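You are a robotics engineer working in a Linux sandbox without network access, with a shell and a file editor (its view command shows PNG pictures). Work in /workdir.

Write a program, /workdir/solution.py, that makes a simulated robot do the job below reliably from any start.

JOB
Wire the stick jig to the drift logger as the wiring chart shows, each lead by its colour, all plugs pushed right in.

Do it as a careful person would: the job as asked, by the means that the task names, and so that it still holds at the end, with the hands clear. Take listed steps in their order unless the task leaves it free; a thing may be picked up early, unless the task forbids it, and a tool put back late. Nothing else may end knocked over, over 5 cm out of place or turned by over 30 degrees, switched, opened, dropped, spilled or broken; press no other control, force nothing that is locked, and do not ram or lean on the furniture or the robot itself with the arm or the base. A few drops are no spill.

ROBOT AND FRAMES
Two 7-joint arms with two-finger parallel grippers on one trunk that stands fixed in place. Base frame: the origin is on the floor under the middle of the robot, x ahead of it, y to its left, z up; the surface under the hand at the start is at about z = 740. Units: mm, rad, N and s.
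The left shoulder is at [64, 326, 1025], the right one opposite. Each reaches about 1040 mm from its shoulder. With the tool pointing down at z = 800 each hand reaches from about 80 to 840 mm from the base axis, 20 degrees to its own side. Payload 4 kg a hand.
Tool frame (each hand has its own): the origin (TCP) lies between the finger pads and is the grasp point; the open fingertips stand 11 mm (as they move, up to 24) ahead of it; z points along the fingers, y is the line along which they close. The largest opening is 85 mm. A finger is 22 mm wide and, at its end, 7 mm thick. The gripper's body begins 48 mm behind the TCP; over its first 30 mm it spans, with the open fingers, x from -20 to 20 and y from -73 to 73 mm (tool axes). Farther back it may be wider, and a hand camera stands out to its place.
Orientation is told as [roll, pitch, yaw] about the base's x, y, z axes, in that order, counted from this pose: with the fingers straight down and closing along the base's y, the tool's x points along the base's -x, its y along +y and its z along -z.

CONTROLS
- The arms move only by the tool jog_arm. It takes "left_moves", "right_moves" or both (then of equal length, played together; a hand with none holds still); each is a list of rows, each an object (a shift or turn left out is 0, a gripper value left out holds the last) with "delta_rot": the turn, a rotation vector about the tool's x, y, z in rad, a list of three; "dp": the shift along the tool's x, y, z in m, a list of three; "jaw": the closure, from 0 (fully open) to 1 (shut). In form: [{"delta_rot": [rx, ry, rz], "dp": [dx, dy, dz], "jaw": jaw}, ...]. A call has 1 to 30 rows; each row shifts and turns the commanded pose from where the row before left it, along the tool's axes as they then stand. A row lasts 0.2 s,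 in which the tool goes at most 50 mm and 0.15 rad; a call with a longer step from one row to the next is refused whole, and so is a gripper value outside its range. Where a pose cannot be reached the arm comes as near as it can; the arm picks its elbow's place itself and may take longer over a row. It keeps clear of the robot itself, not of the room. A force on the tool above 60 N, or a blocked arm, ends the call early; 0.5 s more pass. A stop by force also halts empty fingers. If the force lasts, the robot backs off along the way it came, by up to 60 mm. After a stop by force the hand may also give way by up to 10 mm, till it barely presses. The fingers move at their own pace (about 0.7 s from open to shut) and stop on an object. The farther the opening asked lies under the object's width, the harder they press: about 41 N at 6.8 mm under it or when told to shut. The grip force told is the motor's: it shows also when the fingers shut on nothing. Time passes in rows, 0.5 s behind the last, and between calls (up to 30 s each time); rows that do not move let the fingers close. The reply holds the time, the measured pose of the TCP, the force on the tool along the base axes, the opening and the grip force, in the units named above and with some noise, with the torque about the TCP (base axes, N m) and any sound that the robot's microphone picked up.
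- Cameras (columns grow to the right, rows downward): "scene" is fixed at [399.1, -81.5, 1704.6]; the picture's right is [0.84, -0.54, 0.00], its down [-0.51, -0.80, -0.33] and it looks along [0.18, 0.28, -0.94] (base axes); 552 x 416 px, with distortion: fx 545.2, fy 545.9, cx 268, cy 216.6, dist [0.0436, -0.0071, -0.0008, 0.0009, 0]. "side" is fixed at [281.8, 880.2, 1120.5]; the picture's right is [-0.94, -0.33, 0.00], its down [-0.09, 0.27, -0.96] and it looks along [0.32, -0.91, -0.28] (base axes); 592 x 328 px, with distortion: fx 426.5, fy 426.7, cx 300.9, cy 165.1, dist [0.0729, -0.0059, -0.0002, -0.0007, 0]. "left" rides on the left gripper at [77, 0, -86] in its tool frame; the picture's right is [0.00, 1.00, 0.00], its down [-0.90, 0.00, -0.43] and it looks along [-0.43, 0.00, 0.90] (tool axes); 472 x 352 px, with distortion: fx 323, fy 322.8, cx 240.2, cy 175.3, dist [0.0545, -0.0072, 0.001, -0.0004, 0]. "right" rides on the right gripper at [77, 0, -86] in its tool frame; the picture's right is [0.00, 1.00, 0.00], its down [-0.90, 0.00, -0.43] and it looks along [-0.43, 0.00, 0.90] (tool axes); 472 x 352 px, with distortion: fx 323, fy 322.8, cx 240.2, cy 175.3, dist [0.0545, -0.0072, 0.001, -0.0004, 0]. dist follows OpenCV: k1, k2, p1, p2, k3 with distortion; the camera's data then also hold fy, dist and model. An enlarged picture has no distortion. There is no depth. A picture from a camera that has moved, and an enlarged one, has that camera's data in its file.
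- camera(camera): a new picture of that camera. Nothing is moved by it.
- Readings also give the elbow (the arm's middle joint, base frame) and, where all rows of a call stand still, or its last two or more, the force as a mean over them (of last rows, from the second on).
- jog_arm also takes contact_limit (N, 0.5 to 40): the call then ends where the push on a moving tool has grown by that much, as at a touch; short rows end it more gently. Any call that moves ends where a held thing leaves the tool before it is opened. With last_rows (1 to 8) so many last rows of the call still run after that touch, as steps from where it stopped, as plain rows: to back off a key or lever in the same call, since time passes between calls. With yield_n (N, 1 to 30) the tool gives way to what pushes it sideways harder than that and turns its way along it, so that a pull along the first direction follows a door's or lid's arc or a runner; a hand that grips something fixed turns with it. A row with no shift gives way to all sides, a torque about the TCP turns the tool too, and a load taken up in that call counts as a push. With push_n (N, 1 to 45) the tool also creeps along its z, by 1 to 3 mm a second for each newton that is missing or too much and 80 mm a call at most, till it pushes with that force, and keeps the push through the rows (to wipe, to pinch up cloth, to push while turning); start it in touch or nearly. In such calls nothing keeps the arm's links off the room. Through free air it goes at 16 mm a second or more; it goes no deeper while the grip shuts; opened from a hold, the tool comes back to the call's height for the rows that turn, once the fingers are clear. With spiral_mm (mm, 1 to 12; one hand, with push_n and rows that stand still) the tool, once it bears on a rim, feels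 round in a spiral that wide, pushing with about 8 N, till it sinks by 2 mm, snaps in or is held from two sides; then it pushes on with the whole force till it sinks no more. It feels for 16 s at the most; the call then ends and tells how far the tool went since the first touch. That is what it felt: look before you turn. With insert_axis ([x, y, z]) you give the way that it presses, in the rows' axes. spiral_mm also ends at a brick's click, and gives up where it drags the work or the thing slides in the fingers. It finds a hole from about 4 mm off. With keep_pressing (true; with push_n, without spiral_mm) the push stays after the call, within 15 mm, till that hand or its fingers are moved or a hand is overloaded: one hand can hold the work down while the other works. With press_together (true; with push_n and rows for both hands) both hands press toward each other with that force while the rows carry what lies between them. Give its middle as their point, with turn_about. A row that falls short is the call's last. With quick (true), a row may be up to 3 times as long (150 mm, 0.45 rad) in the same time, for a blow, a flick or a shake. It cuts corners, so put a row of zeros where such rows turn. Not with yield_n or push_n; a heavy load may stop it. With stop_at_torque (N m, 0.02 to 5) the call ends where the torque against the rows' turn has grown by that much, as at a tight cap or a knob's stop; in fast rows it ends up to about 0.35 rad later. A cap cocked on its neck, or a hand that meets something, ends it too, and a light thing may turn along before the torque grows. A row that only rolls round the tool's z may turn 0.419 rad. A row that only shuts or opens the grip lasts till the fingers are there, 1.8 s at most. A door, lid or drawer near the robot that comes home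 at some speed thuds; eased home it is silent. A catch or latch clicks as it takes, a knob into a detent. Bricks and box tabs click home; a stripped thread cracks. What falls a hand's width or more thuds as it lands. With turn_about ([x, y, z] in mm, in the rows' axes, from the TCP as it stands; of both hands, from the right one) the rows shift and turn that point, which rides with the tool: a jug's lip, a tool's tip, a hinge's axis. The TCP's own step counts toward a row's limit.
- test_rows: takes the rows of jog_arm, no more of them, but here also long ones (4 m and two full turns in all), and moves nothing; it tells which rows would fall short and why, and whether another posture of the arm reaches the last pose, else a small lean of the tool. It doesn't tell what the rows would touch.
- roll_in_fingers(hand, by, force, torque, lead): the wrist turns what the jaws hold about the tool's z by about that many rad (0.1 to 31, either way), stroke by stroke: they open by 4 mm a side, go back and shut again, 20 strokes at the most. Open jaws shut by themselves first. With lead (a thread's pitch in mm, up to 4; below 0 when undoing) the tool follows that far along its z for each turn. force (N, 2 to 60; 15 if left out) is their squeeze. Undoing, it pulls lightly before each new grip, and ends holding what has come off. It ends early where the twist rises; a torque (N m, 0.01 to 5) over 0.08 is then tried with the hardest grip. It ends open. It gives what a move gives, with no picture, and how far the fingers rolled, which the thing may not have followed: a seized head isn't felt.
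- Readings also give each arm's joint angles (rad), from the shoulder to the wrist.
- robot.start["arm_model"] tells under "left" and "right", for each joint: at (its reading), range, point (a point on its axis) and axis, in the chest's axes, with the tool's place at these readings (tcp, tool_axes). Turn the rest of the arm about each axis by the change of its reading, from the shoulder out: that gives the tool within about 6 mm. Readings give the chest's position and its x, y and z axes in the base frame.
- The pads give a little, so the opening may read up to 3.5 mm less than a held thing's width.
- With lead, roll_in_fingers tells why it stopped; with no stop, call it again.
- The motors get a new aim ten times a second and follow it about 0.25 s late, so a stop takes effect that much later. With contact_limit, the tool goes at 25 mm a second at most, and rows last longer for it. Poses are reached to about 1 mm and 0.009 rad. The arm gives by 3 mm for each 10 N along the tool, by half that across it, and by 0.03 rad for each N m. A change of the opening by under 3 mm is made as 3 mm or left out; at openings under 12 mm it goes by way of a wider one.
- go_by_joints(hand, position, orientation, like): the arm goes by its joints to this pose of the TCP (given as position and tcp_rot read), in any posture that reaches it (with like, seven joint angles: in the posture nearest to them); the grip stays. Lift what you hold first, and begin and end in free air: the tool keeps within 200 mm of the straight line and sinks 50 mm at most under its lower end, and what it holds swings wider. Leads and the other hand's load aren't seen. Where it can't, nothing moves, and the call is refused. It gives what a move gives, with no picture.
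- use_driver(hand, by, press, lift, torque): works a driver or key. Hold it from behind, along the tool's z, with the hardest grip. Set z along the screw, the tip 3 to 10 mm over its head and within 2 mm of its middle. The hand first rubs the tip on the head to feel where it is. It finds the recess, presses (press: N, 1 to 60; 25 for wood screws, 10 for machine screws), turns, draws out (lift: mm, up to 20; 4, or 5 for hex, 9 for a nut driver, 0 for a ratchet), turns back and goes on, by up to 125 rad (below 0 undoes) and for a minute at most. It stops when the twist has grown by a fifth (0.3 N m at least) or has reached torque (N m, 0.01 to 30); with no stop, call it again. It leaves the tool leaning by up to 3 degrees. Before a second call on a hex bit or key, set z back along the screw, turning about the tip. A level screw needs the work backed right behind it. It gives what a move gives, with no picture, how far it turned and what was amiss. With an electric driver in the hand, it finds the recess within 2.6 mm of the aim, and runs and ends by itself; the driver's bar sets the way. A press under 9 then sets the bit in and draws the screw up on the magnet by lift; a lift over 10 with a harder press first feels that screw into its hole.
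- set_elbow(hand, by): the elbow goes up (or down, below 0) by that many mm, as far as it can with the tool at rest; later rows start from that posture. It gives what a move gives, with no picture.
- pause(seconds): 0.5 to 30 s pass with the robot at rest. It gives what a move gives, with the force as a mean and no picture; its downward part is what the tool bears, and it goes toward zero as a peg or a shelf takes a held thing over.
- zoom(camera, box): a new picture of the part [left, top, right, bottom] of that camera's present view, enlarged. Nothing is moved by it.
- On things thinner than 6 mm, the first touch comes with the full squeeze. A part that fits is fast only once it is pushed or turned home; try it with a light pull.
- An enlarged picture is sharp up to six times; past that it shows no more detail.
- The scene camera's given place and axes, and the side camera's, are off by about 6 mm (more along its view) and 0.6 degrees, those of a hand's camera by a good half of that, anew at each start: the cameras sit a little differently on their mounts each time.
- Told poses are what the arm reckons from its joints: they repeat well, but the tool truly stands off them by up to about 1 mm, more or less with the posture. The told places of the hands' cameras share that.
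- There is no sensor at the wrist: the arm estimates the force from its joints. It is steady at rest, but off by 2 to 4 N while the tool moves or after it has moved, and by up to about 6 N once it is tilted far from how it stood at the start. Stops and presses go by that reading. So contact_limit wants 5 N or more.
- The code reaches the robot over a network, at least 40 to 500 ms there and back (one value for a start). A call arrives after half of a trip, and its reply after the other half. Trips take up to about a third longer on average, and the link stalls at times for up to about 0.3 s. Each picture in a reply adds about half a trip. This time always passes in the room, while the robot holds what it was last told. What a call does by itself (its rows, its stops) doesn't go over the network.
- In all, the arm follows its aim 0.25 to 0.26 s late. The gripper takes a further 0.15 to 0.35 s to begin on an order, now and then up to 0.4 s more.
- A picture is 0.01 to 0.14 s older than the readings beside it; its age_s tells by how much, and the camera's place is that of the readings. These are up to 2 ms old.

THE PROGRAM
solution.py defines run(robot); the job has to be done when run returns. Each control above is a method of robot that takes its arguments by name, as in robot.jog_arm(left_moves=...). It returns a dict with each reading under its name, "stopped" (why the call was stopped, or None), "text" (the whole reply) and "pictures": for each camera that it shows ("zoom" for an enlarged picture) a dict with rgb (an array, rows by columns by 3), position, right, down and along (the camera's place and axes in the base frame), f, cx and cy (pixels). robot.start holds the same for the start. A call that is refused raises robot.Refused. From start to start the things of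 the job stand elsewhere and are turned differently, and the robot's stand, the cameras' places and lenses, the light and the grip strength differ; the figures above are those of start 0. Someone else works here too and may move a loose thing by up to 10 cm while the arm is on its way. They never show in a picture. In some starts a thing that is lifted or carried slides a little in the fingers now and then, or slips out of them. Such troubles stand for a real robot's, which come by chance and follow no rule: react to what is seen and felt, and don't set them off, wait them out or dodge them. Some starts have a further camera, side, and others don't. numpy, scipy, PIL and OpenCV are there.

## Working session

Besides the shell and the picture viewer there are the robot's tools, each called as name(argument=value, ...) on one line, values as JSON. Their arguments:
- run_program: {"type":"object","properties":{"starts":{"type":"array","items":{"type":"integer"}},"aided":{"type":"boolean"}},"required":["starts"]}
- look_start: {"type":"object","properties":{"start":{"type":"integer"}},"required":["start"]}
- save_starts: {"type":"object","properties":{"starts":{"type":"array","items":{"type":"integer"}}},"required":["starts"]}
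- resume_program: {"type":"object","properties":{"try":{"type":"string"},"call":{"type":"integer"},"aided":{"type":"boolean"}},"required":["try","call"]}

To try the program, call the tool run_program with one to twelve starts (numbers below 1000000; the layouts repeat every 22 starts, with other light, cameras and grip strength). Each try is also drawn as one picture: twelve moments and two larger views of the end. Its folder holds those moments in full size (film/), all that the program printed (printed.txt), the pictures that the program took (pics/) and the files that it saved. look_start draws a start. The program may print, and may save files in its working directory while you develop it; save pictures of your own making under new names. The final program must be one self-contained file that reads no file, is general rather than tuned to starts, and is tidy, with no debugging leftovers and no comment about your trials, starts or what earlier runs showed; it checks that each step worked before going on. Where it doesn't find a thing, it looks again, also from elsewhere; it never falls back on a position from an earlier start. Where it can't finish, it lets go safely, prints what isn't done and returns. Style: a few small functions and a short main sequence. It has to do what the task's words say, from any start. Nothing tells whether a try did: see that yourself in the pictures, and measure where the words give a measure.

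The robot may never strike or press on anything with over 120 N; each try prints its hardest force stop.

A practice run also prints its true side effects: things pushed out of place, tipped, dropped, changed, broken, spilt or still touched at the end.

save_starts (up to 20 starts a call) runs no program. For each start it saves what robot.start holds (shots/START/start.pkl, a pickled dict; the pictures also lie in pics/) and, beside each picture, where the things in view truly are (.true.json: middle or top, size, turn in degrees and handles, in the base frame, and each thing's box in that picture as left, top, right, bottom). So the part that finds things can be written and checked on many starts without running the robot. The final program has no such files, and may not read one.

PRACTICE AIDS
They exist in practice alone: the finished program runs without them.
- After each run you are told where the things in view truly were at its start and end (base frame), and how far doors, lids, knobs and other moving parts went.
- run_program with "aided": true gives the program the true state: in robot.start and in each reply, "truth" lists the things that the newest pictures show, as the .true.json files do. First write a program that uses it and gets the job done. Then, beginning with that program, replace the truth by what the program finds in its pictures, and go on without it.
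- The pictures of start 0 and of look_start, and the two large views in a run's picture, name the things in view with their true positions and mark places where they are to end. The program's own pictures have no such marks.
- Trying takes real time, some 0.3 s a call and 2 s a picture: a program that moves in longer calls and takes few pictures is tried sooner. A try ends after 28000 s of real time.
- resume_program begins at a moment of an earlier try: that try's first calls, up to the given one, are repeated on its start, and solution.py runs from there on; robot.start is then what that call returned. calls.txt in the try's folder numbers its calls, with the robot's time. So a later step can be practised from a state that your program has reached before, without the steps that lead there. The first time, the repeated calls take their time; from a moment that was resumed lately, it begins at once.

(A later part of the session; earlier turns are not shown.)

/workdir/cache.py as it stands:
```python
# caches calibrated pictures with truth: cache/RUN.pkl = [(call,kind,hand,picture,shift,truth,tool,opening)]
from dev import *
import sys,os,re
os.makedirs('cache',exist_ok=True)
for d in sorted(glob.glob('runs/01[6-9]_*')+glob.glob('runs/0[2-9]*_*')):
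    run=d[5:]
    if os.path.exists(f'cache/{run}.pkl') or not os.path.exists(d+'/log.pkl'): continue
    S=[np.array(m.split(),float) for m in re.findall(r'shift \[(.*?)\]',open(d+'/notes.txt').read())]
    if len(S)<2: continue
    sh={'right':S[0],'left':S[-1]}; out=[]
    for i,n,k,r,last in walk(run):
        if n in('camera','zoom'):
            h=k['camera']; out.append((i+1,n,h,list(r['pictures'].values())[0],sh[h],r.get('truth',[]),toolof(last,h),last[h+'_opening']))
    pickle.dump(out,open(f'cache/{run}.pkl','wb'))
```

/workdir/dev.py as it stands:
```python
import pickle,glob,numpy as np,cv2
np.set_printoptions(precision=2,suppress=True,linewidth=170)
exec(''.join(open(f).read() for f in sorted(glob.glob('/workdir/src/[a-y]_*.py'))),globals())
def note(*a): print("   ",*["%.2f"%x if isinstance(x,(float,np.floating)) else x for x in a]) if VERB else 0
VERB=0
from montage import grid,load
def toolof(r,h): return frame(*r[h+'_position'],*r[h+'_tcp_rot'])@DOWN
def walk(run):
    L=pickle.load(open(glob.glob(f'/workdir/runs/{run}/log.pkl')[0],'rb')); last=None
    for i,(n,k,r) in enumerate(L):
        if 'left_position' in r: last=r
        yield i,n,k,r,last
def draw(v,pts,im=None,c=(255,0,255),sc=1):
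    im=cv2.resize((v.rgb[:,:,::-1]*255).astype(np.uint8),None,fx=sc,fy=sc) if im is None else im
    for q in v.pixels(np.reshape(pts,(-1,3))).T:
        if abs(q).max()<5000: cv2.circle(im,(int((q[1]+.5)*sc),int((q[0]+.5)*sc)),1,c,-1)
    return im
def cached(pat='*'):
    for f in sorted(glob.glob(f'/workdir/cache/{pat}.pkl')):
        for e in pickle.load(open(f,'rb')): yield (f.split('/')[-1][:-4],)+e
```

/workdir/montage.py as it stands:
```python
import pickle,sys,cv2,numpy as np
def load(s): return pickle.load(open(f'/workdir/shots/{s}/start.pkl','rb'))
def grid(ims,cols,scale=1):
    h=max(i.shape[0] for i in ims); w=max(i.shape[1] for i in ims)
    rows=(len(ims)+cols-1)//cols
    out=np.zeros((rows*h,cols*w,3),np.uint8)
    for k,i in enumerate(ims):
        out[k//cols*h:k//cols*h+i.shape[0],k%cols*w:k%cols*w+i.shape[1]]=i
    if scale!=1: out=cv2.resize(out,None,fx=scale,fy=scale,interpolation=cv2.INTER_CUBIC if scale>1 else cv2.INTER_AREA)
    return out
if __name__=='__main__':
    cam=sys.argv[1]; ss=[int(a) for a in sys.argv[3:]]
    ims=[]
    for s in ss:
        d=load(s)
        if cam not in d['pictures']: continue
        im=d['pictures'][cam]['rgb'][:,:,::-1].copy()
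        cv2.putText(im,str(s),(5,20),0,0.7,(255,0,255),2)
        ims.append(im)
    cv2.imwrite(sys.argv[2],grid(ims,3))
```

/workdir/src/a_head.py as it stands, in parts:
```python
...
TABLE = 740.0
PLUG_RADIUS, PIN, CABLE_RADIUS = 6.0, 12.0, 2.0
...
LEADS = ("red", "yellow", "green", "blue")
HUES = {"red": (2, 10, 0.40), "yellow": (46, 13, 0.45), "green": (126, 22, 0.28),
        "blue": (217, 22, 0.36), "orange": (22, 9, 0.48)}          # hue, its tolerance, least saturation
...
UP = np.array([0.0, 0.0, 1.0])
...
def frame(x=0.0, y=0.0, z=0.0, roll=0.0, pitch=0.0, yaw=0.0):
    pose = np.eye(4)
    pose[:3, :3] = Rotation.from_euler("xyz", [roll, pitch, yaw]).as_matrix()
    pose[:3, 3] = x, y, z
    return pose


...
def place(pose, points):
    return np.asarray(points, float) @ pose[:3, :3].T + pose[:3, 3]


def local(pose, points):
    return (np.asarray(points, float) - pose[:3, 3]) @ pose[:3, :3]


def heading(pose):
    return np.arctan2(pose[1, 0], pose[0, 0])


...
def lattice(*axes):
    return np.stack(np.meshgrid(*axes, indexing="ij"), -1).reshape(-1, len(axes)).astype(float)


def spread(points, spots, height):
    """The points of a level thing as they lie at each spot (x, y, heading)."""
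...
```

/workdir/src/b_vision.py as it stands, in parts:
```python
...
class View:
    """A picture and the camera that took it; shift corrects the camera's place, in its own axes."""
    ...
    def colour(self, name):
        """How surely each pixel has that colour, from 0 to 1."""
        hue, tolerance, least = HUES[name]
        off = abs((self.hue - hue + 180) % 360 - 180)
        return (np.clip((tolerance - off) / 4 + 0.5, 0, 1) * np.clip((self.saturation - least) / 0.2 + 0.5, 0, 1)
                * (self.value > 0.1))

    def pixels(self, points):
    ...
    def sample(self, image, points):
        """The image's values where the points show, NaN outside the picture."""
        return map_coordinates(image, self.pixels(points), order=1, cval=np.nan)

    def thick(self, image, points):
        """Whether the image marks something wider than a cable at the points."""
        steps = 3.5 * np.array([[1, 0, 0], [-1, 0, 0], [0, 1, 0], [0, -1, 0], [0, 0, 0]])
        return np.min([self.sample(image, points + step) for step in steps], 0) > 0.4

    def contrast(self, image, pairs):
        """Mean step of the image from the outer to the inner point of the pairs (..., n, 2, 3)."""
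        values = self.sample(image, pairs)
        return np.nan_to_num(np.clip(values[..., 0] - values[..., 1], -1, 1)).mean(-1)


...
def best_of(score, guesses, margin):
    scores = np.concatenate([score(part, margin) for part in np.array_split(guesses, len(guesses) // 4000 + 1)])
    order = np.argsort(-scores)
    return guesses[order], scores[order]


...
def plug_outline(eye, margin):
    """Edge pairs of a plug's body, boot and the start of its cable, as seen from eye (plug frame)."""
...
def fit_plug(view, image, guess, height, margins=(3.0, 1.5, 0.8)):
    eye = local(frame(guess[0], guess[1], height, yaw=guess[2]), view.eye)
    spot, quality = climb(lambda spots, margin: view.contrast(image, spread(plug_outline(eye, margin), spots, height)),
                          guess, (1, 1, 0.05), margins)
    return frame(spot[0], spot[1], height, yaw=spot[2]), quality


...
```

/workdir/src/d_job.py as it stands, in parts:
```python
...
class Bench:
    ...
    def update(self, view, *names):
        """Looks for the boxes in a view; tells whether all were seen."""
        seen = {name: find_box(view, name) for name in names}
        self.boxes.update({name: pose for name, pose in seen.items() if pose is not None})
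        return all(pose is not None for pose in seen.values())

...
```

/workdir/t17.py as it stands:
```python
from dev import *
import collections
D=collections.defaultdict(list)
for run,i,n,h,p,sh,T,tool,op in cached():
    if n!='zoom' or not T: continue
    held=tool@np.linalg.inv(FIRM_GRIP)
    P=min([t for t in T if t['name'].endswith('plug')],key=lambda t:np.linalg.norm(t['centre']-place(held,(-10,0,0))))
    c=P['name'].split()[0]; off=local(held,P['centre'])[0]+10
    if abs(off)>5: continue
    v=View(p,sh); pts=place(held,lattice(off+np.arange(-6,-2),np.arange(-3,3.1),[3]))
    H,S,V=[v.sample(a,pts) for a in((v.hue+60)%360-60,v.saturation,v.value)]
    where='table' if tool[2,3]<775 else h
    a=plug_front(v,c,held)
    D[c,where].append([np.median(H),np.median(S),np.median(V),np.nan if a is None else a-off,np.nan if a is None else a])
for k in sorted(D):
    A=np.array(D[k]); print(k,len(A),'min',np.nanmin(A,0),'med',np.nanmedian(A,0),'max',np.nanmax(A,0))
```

View /workdir/tmp/a.png

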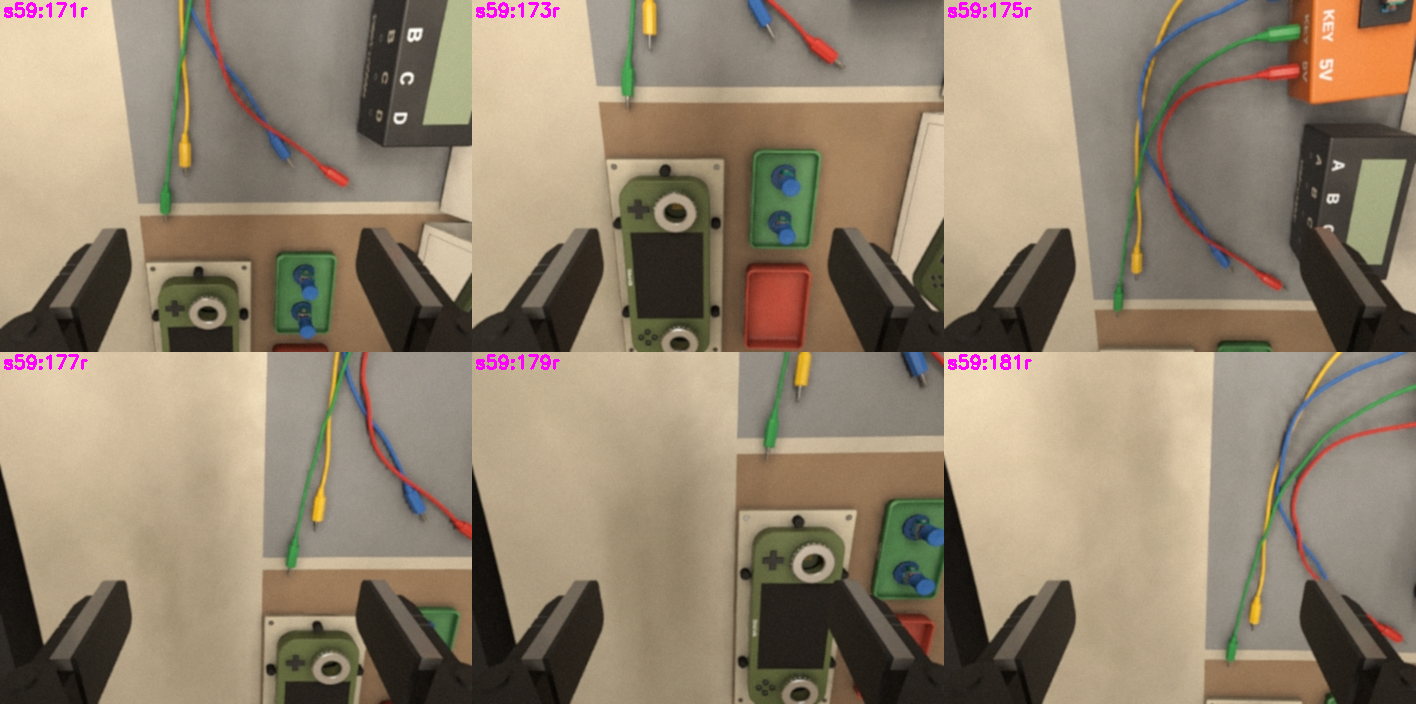

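```bash
cd /workdir && nproc && python3 cache.py; ls cache; cat > t18.py <<'E'
from dev import *
import sys, multiprocessing as mp
HUES.update(red=(3,10,.40),yellow=(45,13,.45),green=(120,30,.22))
def cands(view,colour):
    image, height = view.colour(colour), TABLE + PLUG_RADIUS
    oth=np.max([view.colour(c) for c in LEADS if c!=colour],0)
    points = lattice(np.arange(200, 820, 3), view.eye[1] + np.arange(-420, 420, 3), [height])
    points = points[view.thick(image, points)]
    turns = np.radians(np.arange(0, 360, 15))
    spots = np.concatenate([points * (1, 1, 0) + (13 * np.cos(turn), 13 * np.sin(turn), turn) for turn in turns])
    if not len(spots): return []
    spots, scores = best_of(lambda part, margin: view.contrast(image, spread(plug_outline(UP, margin), part, height)), spots, 3.5)
    k=scores>0.3; spots,scores, out = spots[k],scores[k], []
    while len(spots):
        plug, q = fit_plug(view, image, spots[0], height)
        pr=place(plug,plug_outline(local(plug,view.eye),0.8))
        a=view.sample(image,pr); o=view.sample(oth,pr[:,0])
        hid=np.nan_to_num(o)
        d=np.nan_to_num(a[:,0]-a[:,1])
        q2=(d*(1-hid)).sum()/max((1-hid).sum(),0.6*len(d))
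        out.append((plug,scores[0],q,q2,hid.mean()))
        k=np.linalg.norm(spots[:, :2] - spots[0, :2], axis=1) > 18; spots,scores=spots[k],scores[k]
    return out
def job(e):
    run,i,n,h,p,sh,T,tool,op=e; v=View(p,sh); R=[]
    for c in LEADS:
        P=[t for t in T if t['name']==c+' plug']
        for plug,s,q,q2,hid in cands(v,c):
            m=place(plug,(-10,0,0)); d=[np.linalg.norm(m-t['centre']) for t in P]
            px=v.pixels(m); dp=[np.linalg.norm(px-v.pixels(np.array(t['centre'],float))) for t in P]
            kind='true' if d and min(d)<6 else ('raised' if dp and min(dp)<25 else 'false')
            R.append((run,i,c,kind,s,q,q2,hid,m[0],m[1],np.degrees(heading(plug)),tool[2,3]))
    return R
E=[e for e in cached() if e[2]=='camera' and e[6] and e[7][2,3]>860 and e[7][2,2]<-.98 and e[8]>30]
print(len(E))
with mp.Pool() as p: R=sum(p.map(job,E),[])
pickle.dump(R,open('tmp/t18.pkl','wb'))
E
time python3 t18.py
```

```text
2
016_start0.pkl
016_start17.pkl
016_start3.pkl
017_start44.pkl
017_start48.pkl
017_start49.pkl
017_start50.pkl
017_start52.pkl
017_start54.pkl
017_start59.pkl
017_start63.pkl
017_start64.pkl
379
real	1m6.181s
user	2m8.642s
sys	0m0.815s
```

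```bash
cd /workdir && cat > t19.py <<'E'
from dev import *
R=pickle.load(open('tmp/t18.pkl','rb'))
for kind in('true','false'):
    A=np.array([r[4:] for r in R if r[3]==kind])
    print(kind,len(A)); 
    for j,n in enumerate(('s','q','q2')): print('  ',n,np.histogram(A[:,j],np.arange(.3,1.01,.05))[0])
print('low true'); 
for r in R:
    if r[3]=='true' and r[5]<.62 and r[6]>.5 and r[7]>.05: print(r[:3],np.array(r[4:]))
print('high false')
for r in R:
    if r[3]=='false' and r[6]>.56: print(r[:3],np.array(r[4:]))
E
python3 t19.py | cut -c1-150 | head -90
```

```text
true 1228
   s [118 117 127  24   7  23  25  40  12  14  57  87 126 300]
   q [ 49  33  21  27  65  58  65  80 100 115  84 112  68  25]
   q2 [ 38  37  33  28  60  53  65  80 104 109  88 109  68  28]
false 8419
   s [1083 1457 1704 1298  736  854  722  429  102   21    7    4    2    0]
   q [1067  691  325  100   16    1    0    0    0    0    0    0    0    0]
   q2 [1115  752  367  125   35    4    1    0    0    0    0    0    0    0]
low true
('016_start0', 194, 'yellow') [  0.89   0.6    0.64   0.07 531.05 -34.97 -92.04 981.5 ]
('016_start0', 286, 'yellow') [  0.43   0.45   0.55   0.18 530.98 -35.18 -92.42 871.1 ]
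('017_start59', 171, 'blue') [  0.73   0.5    0.6    0.16 622.27 -36.64 -56.69 979.8 ]
('017_start59', 177, 'blue') [  0.79   0.58   0.65   0.06 621.67 -37.1  -53.48 980.1 ]
('017_start59', 186, 'blue') [  0.74   0.51   0.61   0.17 622.25 -36.91 -56.76 980.4 ]
('017_start59', 192, 'blue') [  0.79   0.58   0.66   0.09 622.21 -36.93 -54.3  980.9 ]
('017_start59', 201, 'blue') [  0.75   0.51   0.61   0.16 622.19 -36.82 -55.99 980.2 ]
('017_start59', 207, 'blue') [  0.8    0.58   0.66   0.09 622.38 -37.   -53.67 978.9 ]
('017_start59', 216, 'blue') [  0.75   0.51   0.62   0.17 622.27 -36.57 -57.64 979.4 ]
('017_start59', 222, 'blue') [  0.78   0.57   0.66   0.1  622.01 -36.98 -54.62 978.2 ]
('017_start59', 231, 'blue') [  0.72   0.5    0.6    0.17 622.12 -36.48 -56.96 979.7 ]
('017_start59', 237, 'blue') [  0.8    0.59   0.67   0.09 622.04 -37.33 -53.92 979.4 ]
('017_start59', 246, 'blue') [  0.71   0.53   0.64   0.16 622.45 -36.69 -56.54 979.2 ]
('017_start59', 252, 'blue') [  0.82   0.58   0.66   0.1  622.16 -36.94 -53.9  980.5 ]
('017_start59', 261, 'blue') [  0.74   0.5    0.59   0.16 622.48 -36.55 -56.39 980.6 ]
('017_start59', 267, 'blue') [  0.82   0.58   0.68   0.11 621.57 -36.64 -54.04 979.4 ]
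high false
('016_start0', 212, 'green') [   0.77    0.5     0.56    0.12  640.87 -173.4    94.41  871.3 ]
('016_start0', 340, 'blue') [   0.47    0.35    0.58    0.39  654.68 -186.46   44.19  871.8 ]
('016_start17', 441, 'yellow') [  0.73   0.56   0.58   0.03 656.56  15.35 -19.94 904.2 ]
('017_start52', 169, 'blue') [   0.36    0.38    0.64    0.41  654.12 -292.08 -149.58  870.4 ]
```

```bash
cd /workdir && cat > t20.py <<'E'
from dev import *
HUES.update(red=(3,10,.40),yellow=(45,13,.45),green=(120,30,.22))
R=pickle.load(open('tmp/t18.pkl','rb'))
E={(e[0],e[1]):e for e in cached()}
out=[];last=None
for r in R:
    if r[5]<.3: continue
    if last!=r[:2]: e=E[r[:2]]; v=View(e[4],e[5]); C={c:v.colour(c) for c in LEADS}; last=r[:2]
    c=r[2]; plug=frame(r[8],r[9],746,yaw=np.radians(r[10]))@frame(10)
    oth=np.max([C[k] for k in LEADS if k!=c],0); row=[]
    for m in(1.2,1.6,2.0):
        pr=place(plug,plug_outline(local(plug,v.eye),m)); a=v.sample(C[c],pr); hid=np.nan_to_num(v.sample(oth,pr[:,0])); d=np.nan_to_num(a[:,0]-a[:,1])
        row+=[d.mean(),(d+.6*hid).mean()]
    kind=r[3]
    if kind=='true':
        t=min([t for t in e[6] if t['name']==c+' plug'],key=lambda t:np.linalg.norm(plug[:3,3]-t['centre']))
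        if np.isnan(a).any() or t['centre'][2]>750: kind='part'
        elif np.linalg.norm(place(plug,(-10,0,0))-t['centre'])>3.5: kind='off'
    out.append((r[0],r[1],c,kind,r[5],*row,r[8],r[9],r[10],r[11],r[4]))
for kind in('true','off','part','false'):
    A=np.array([r[4:] for r in out if r[3]==kind]); print(kind,len(A))
    for j in (0,3,4,5,6): print('  ',j,np.histogram(A[:,j],np.arange(.4,1.01,.05))[0])
for r in out:
    if r[3]=='false' and r[8]>.66: print(r[:4],np.array(r[4:]))
pickle.dump(out,open('tmp/t20.pkl','wb'))
E
python3 t20.py | cut -c1-170 | head -70
```

```text
true 726
   0 [  5   6  36  41  59  73  96 108  79 106  67  25]
   3 [  9   8   9   5   2   9   6  14  32  34  81 444]
   4 [  9   6   2   7   9   2  13  11  29  37  83 445]
   5 [  5   9   8   7   3  10   0   5  18  14  40 385]
   6 [  3  11   2   5   7   7   7   5  10  22  37 388]
off 78
   0 [10 12  6  2  0  4  2  3  0  1  0  0]
   3 [ 8 30  7  0  2  0 10  5  5  2  3  6]
   4 [ 8 30  7  0  2  0 10  5  5  2  3  6]
   5 [ 2 36  3  4  0  2  0  0 13  5  4  7]
   6 [ 2 36  3  4  0  2  0  0 13  5  4  7]
part 98
   0 [ 6  9 23 15  6  3  2  4  5  5  1  0]
   3 [ 8 11  6 10 16 20  2  4  3  2  7  2]
   4 [ 9 10  7 10 16 20  2  4  3  2  7  2]
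   5 [ 7 12  6 12 12 22  2  4  2  2  7  3]
   6 [ 6 12  7 12 12 22  2  4  2  2  7  3]
false 2200
   0 [325 100  16   1   0   0   0   0   0   0   0   0]
   3 [494 608 525 277  29  18   6   0   0   0   0   0]
   4 [392 568 609 322  56  34   7   0   0   0   0   0]
   5 [226 554 516 553 140  12  17   5   1   0   0   0]
   6 [161 501 520 616 187  27  26   5   1   0   0   0]
('016_start0', 212, 'green', 'false') [   0.43    0.53    0.59    0.61    0.67    0.69    0.74  648.58 -219.73  -74.83  871.3     0.82]
('016_start0', 212, 'green', 'false') [   0.5     0.59    0.66    0.63    0.7     0.65    0.72  640.87 -173.4    94.41  871.3     0.77]
('016_start0', 340, 'blue', 'false') [   0.35    0.42    0.65    0.44    0.66    0.44    0.65  654.68 -186.46   44.19  871.8     0.47]
('016_start0', 457, 'blue', 'false') [   0.46    0.58    0.58    0.66    0.66    0.7     0.7   675.58 -211.22  136.08  870.5     0.82]
('016_start0', 503, 'green', 'false') [   0.52    0.65    0.65    0.69    0.69    0.73    0.73  632.49 -272.82  169.78  980.1     0.65]
('016_start0', 503, 'green', 'false') [   0.44    0.57    0.63    0.63    0.69    0.65    0.71  680.48 -272.76   10.18  980.1     0.44]
('016_start0', 528, 'green', 'false') [   0.46    0.59    0.59    0.68    0.68    0.72    0.72  631.53 -271.69  168.08  980.2     0.67]
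('016_start0', 557, 'green', 'false') [   0.55    0.65    0.65    0.69    0.69    0.71    0.71  632.3  -273.11  170.18  980.1     0.67]
('016_start0', 557, 'green', 'false') [   0.48    0.55    0.62    0.61    0.67    0.65    0.71  680.83 -272.43   11.04  980.1     0.52]
('016_start0', 582, 'green', 'false') [   0.52    0.63    0.63    0.68    0.68    0.71    0.71  631.69 -272.7   169.65  980.7     0.69]
('016_start17', 302, 'red', 'false') [   0.47    0.59    0.59    0.68    0.68    0.73    0.73  666.3   -19.8  -109.68  979.6     0.87]
('016_start17', 318, 'red', 'false') [   0.46    0.59    0.59    0.67    0.67    0.73    0.73  666.03  -19.75 -109.55  980.1     0.87]
('016_start17', 363, 'yellow', 'false') [  0.53   0.65   0.65   0.73   0.73   0.76   0.76 652.88  12.72 -23.12 904.2    0.78]
('016_start17', 441, 'yellow', 'false') [  0.56   0.65   0.67   0.72   0.74   0.8    0.82 656.56  15.35 -19.94 904.2    0.73]
('016_start17', 441, 'green', 'false') [  0.54   0.65   0.65   0.72   0.72   0.78   0.78 643.89 -16.88 -20.1  904.2    0.73]
('017_start50', 186, 'green', 'false') [   0.37    0.54    0.54    0.67    0.67    0.75    0.75  683.06 -320.95  105.27  870.8     0.89]
('017_start52', 169, 'blue', 'false') [   0.38    0.44    0.68    0.45    0.68    0.46    0.68  654.12 -292.08 -149.58  870.4     0.36]
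('017_start54', 166, 'green', 'false') [   0.44    0.6     0.6     0.71    0.71    0.79    0.79  685.16 -271.67   97.97  871.7     0.79]
('017_start54', 221, 'blue', 'false') [   0.37    0.45    0.63    0.52    0.68    0.56    0.7   670.68 -311.45  108.32  872.4     0.74]
('017_start59', 173, 'green', 'false') [   0.5     0.61    0.61    0.68    0.68    0.71    0.71  632.5  -273.13  169.49  978.8     0.68]
('017_start59', 173, 'green', 'false') [   0.43    0.56    0.63    0.62    0.69    0.64    0.7   680.83 -272.74   10.4   978.8     0.44]
('017_start59', 188, 'green', 'false') [   0.42    0.56    0.56    0.68    0.68    0.72    0.72  632.52 -272.77  169.25  979.5     0.67]
('017_start59', 188, 'green', 'false') [   0.45    0.53    0.6     0.6     0.67    0.63    0.69  680.82 -272.46   10.46  979.5     0.52]
('017_start59', 203, 'green', 'false') [   0.5     0.61    0.61    0.68    0.68    0.71    0.71  632.46 -272.75  169.87  980.6     0.64]
('017_start59', 218, 'green', 'false') [   0.53    0.65    0.65    0.69    0.69    0.72    0.72  632.8  -273.38  170.34  980.1     0.65]
('017_start59', 218, 'green', 'false') [   0.45    0.53    0.6     0.6     0.66    0.65    0.71  680.78 -272.62   11.16  980.1     0.46]
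('017_start59', 233, 'green', 'false') [   0.52    0.63    0.63    0.69    0.69    0.71    0.71  632.37 -273.12  169.78  980.9     0.66]
('017_start59', 248, 'green', 'false') [   0.53    0.65    0.65    0.7     0.7     0.73    0.73  632.76 -273.15  170.71  981.5     0.67]
('017_start59', 254, 'blue', 'false') [   0.31    0.4     0.63    0.45    0.67    0.46    0.67  650.97 -246.18 -122.88  979.3     0.53]
('017_start59', 263, 'green', 'false') [   0.54    0.65    0.65    0.69    0.69    0.72    0.72  632.8  -273.36  169.91  979.6     0.65]
('017_start63', 201, 'green', 'false') [   0.46    0.62    0.62    0.7     0.7     0.75    0.75  644.27 -319.06  -71.32  870.5     0.92]
('017_start63', 252, 'green', 'false') [   0.47    0.6     0.6     0.68    0.68    0.73    0.73  630.38 -369.71  168.31  979.      0.64]
```

```bash
cd /workdir && cat > t21.py <<'E'
from dev import *
out=pickle.load(open('tmp/t20.pkl','rb'))
E={(e[0],e[1]):e for e in cached()}
ims=[];seen=set()
for r in out:
    if r[3] in('true','off') and .5<r[8]<.8 and not any(o[:3]==r[:3] and o[8]>=.8 and np.hypot(o[11]-r[11],o[12]-r[12])<15 for o in out):
        key=(r[0],r[2],round(r[11]/20),round(r[12]/20),r[14]>900)
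        if key in seen: continue
        seen.add(key)
        e=E[r[:2]]; v=View(e[4],e[5]); y,x=v.pixels(np.array([r[11],r[12],746.])).astype(int)
        im=cv2.copyMakeBorder(e[4]['rgb'][:,:,::-1],60,60,60,60,0)[y:y+120,x:x+120]; im=cv2.resize(im,(200,200)).copy()
        cv2.putText(im,f'{r[0][9:]}:{r[1]} {r[2][0]} {r[8]:.2f} {r[4]:.2f}',(2,14),0,.5,(255,0,255),1); ims.append(im)
print(len(ims)); cv2.imwrite('tmp/a.png',grid(ims[:42],7,1))
E
python3 t21.py
```

```text
16
```

View /workdir/tmp/a.png

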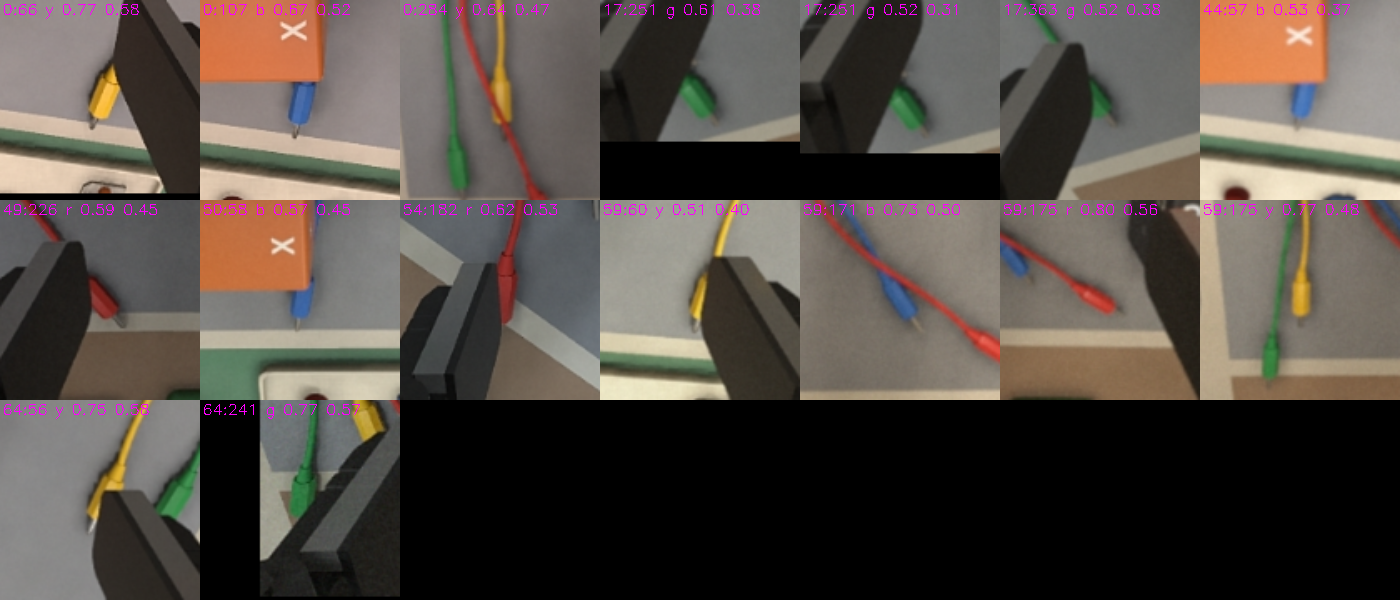

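```bash
cd /workdir && sed -i 's/^HUES = .*/HUES = {"red": (3, 10, 0.40), "yellow": (45, 13, 0.45), "green": (120, 30, 0.22),/' src/a_head.py && python3 t17.py; cat ins.py | head -40; grep -h "ahead\|slid" runs/017_start5[024]/notes.txt | awk '{printf "%s %s; ", $2, $3}'
```

```text
('blue', 'left') 11 min [213.57   0.52   0.29   0.7   -1.3 ] med [217.49   0.61   0.72   2.18   1.4 ] max [219.25   0.64   0.88   2.6    2.8 ]
('blue', 'right') 10 min [214.92   0.62   0.46   0.54   0.3 ] med [216.05   0.68   0.65   1.93   1.65] max [216.63   0.71   0.86   3.59   2.7 ]
('blue', 'table') 21 min [214.31   0.42   0.28  -0.11  -1.2 ] med [217.17   0.55   0.5    1.58   1.2 ] max [219.79   0.6    0.68   2.77   2.2 ]
('green', 'left') 12 min [103.58   0.53   0.2    0.92  -0.7 ] med [127.97   0.57   0.49   2.41   2.  ] max [134.92   0.61   0.69   4.39   2.8 ]
('green', 'right') 8 min [116.98   0.5    0.21   1.08   0.1 ] med [133.53   0.58   0.41   2.42   2.1 ] max [137.39   0.6    0.68   5.56   3.1 ]
('green', 'table') 33 min [100.16   0.27   0.2   -0.13  -0.5 ] med [116.19   0.45   0.3    1.78   1.2 ] max [133.72   0.52   0.77   3.89   2.9 ]
('red', 'left') 12 min [3.24 0.74 0.43 1.07 0.1 ] med [4.33 0.78 0.72 2.29 1.2 ] max [6.11 0.81 0.96 3.69 3.3 ]
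('red', 'right') 12 min [ 2.17  0.67  0.27  0.07 -0.3 ] med [3.89 0.75 0.6  2.57 1.4 ] max [6.49 0.8  0.72 4.28 3.6 ]
('red', 'table') 24 min [ 1.56  0.48  0.33 -0.3  -0.6 ] med [5.84 0.65 0.57 1.7  0.9 ] max [8.16 0.73 0.88 2.8  3.6 ]
('yellow', 'left') 11 min [38.64  0.59  0.4   1.4  -0.7 ] med [44.96  0.81  0.78  2.02  1.2 ] max [51.21  0.84  1.    4.91  2.8 ]
('yellow', 'right') 11 min [41.38  0.75  0.35  0.56 -1.3 ] med [46.19  0.83  0.77  2.03  1.2 ] max [48.98  0.87  0.97  4.29  2.3 ]
('yellow', 'table') 22 min [36.45  0.56  0.34  0.41 -0.9 ] med [42.09  0.77  0.63  1.57  0.7 ] max [44.93  0.8   0.93  4.57  3.1 ]
from dev import *
import sys
# every insertion: true alignment, lateral error, force before snap
for run in sys.argv[1:]:
  W=list(walk(run)); box={}
  for i,n,k,r,last in W:
    for t in r.get('truth',[]):
        if t['name'] in('stick jig','drift logger'): box[t['name']]=t
    if n=='zoom' and last[k['camera']+'_position'][2]>775:
        h=k['camera']; T=toolof(last,h); held=T@np.linalg.inv(FIRM_GRIP)
        P=min([t for t in r['truth'] if t['name'].endswith('plug')],key=lambda t:np.linalg.norm(t['centre']-place(held,(-10,0,0))))
        B=box['stick jig' if h=='left' else 'drift logger']; by=(B['yaw']+180)%180-90
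        F=[];snap=None
        for j,n2,k2,r2,_ in W[i+1:i+30]:
            if n2!='jog_arm' or h+'_moves' not in k2 or r2[h+'_opening']>15: break
            if 'snap' in r2.get('heard',''): snap=len(F); break
            F.append(round(-np.dot(r2[h+'_force'],held[:3,0])))
        print(run[4:],i+1,P['name'][:3],'off',local(held,P['centre']).round(1),'yaw',P['yaw'],'tilt',P['tilt'],'| tool yaw %.1f box %.0f'%(np.degrees(heading(held)),by),F[-9:],'SNAP' if snap else '-')
ahead 0.40; slid 0.70; ahead 0.70; slid 0.90; ahead 2.00; slid 0.40; ahead -0.10; slid 1.10; ahead 1.70; slid 1.00; ahead 1.60; slid -0.50; ahead 1.00; slid -1.00; ahead 0.50; slid -0.20; ahead 0.90; slid -0.10; ahead -0.00; slid -0.10; ahead 0.80; slid 0.70; ahead -0.20; slid -0.10; ahead 1.50; slid 1.00; ahead 0.80; slid 0.90; ahead 0.90; slid 1.20; ahead 1.00; slid 2.00; ahead 0.80; slid 0.40; ahead 2.80; slid -0.60; ahead 1.40; slid -0.40; ahead 1.80; slid -0.00; ahead 1.30; slid -0.30; ahead 1.60; slid 0.40; ahead 1.30; slid -0.10; ahead 0.30; slid 0.10; 
```

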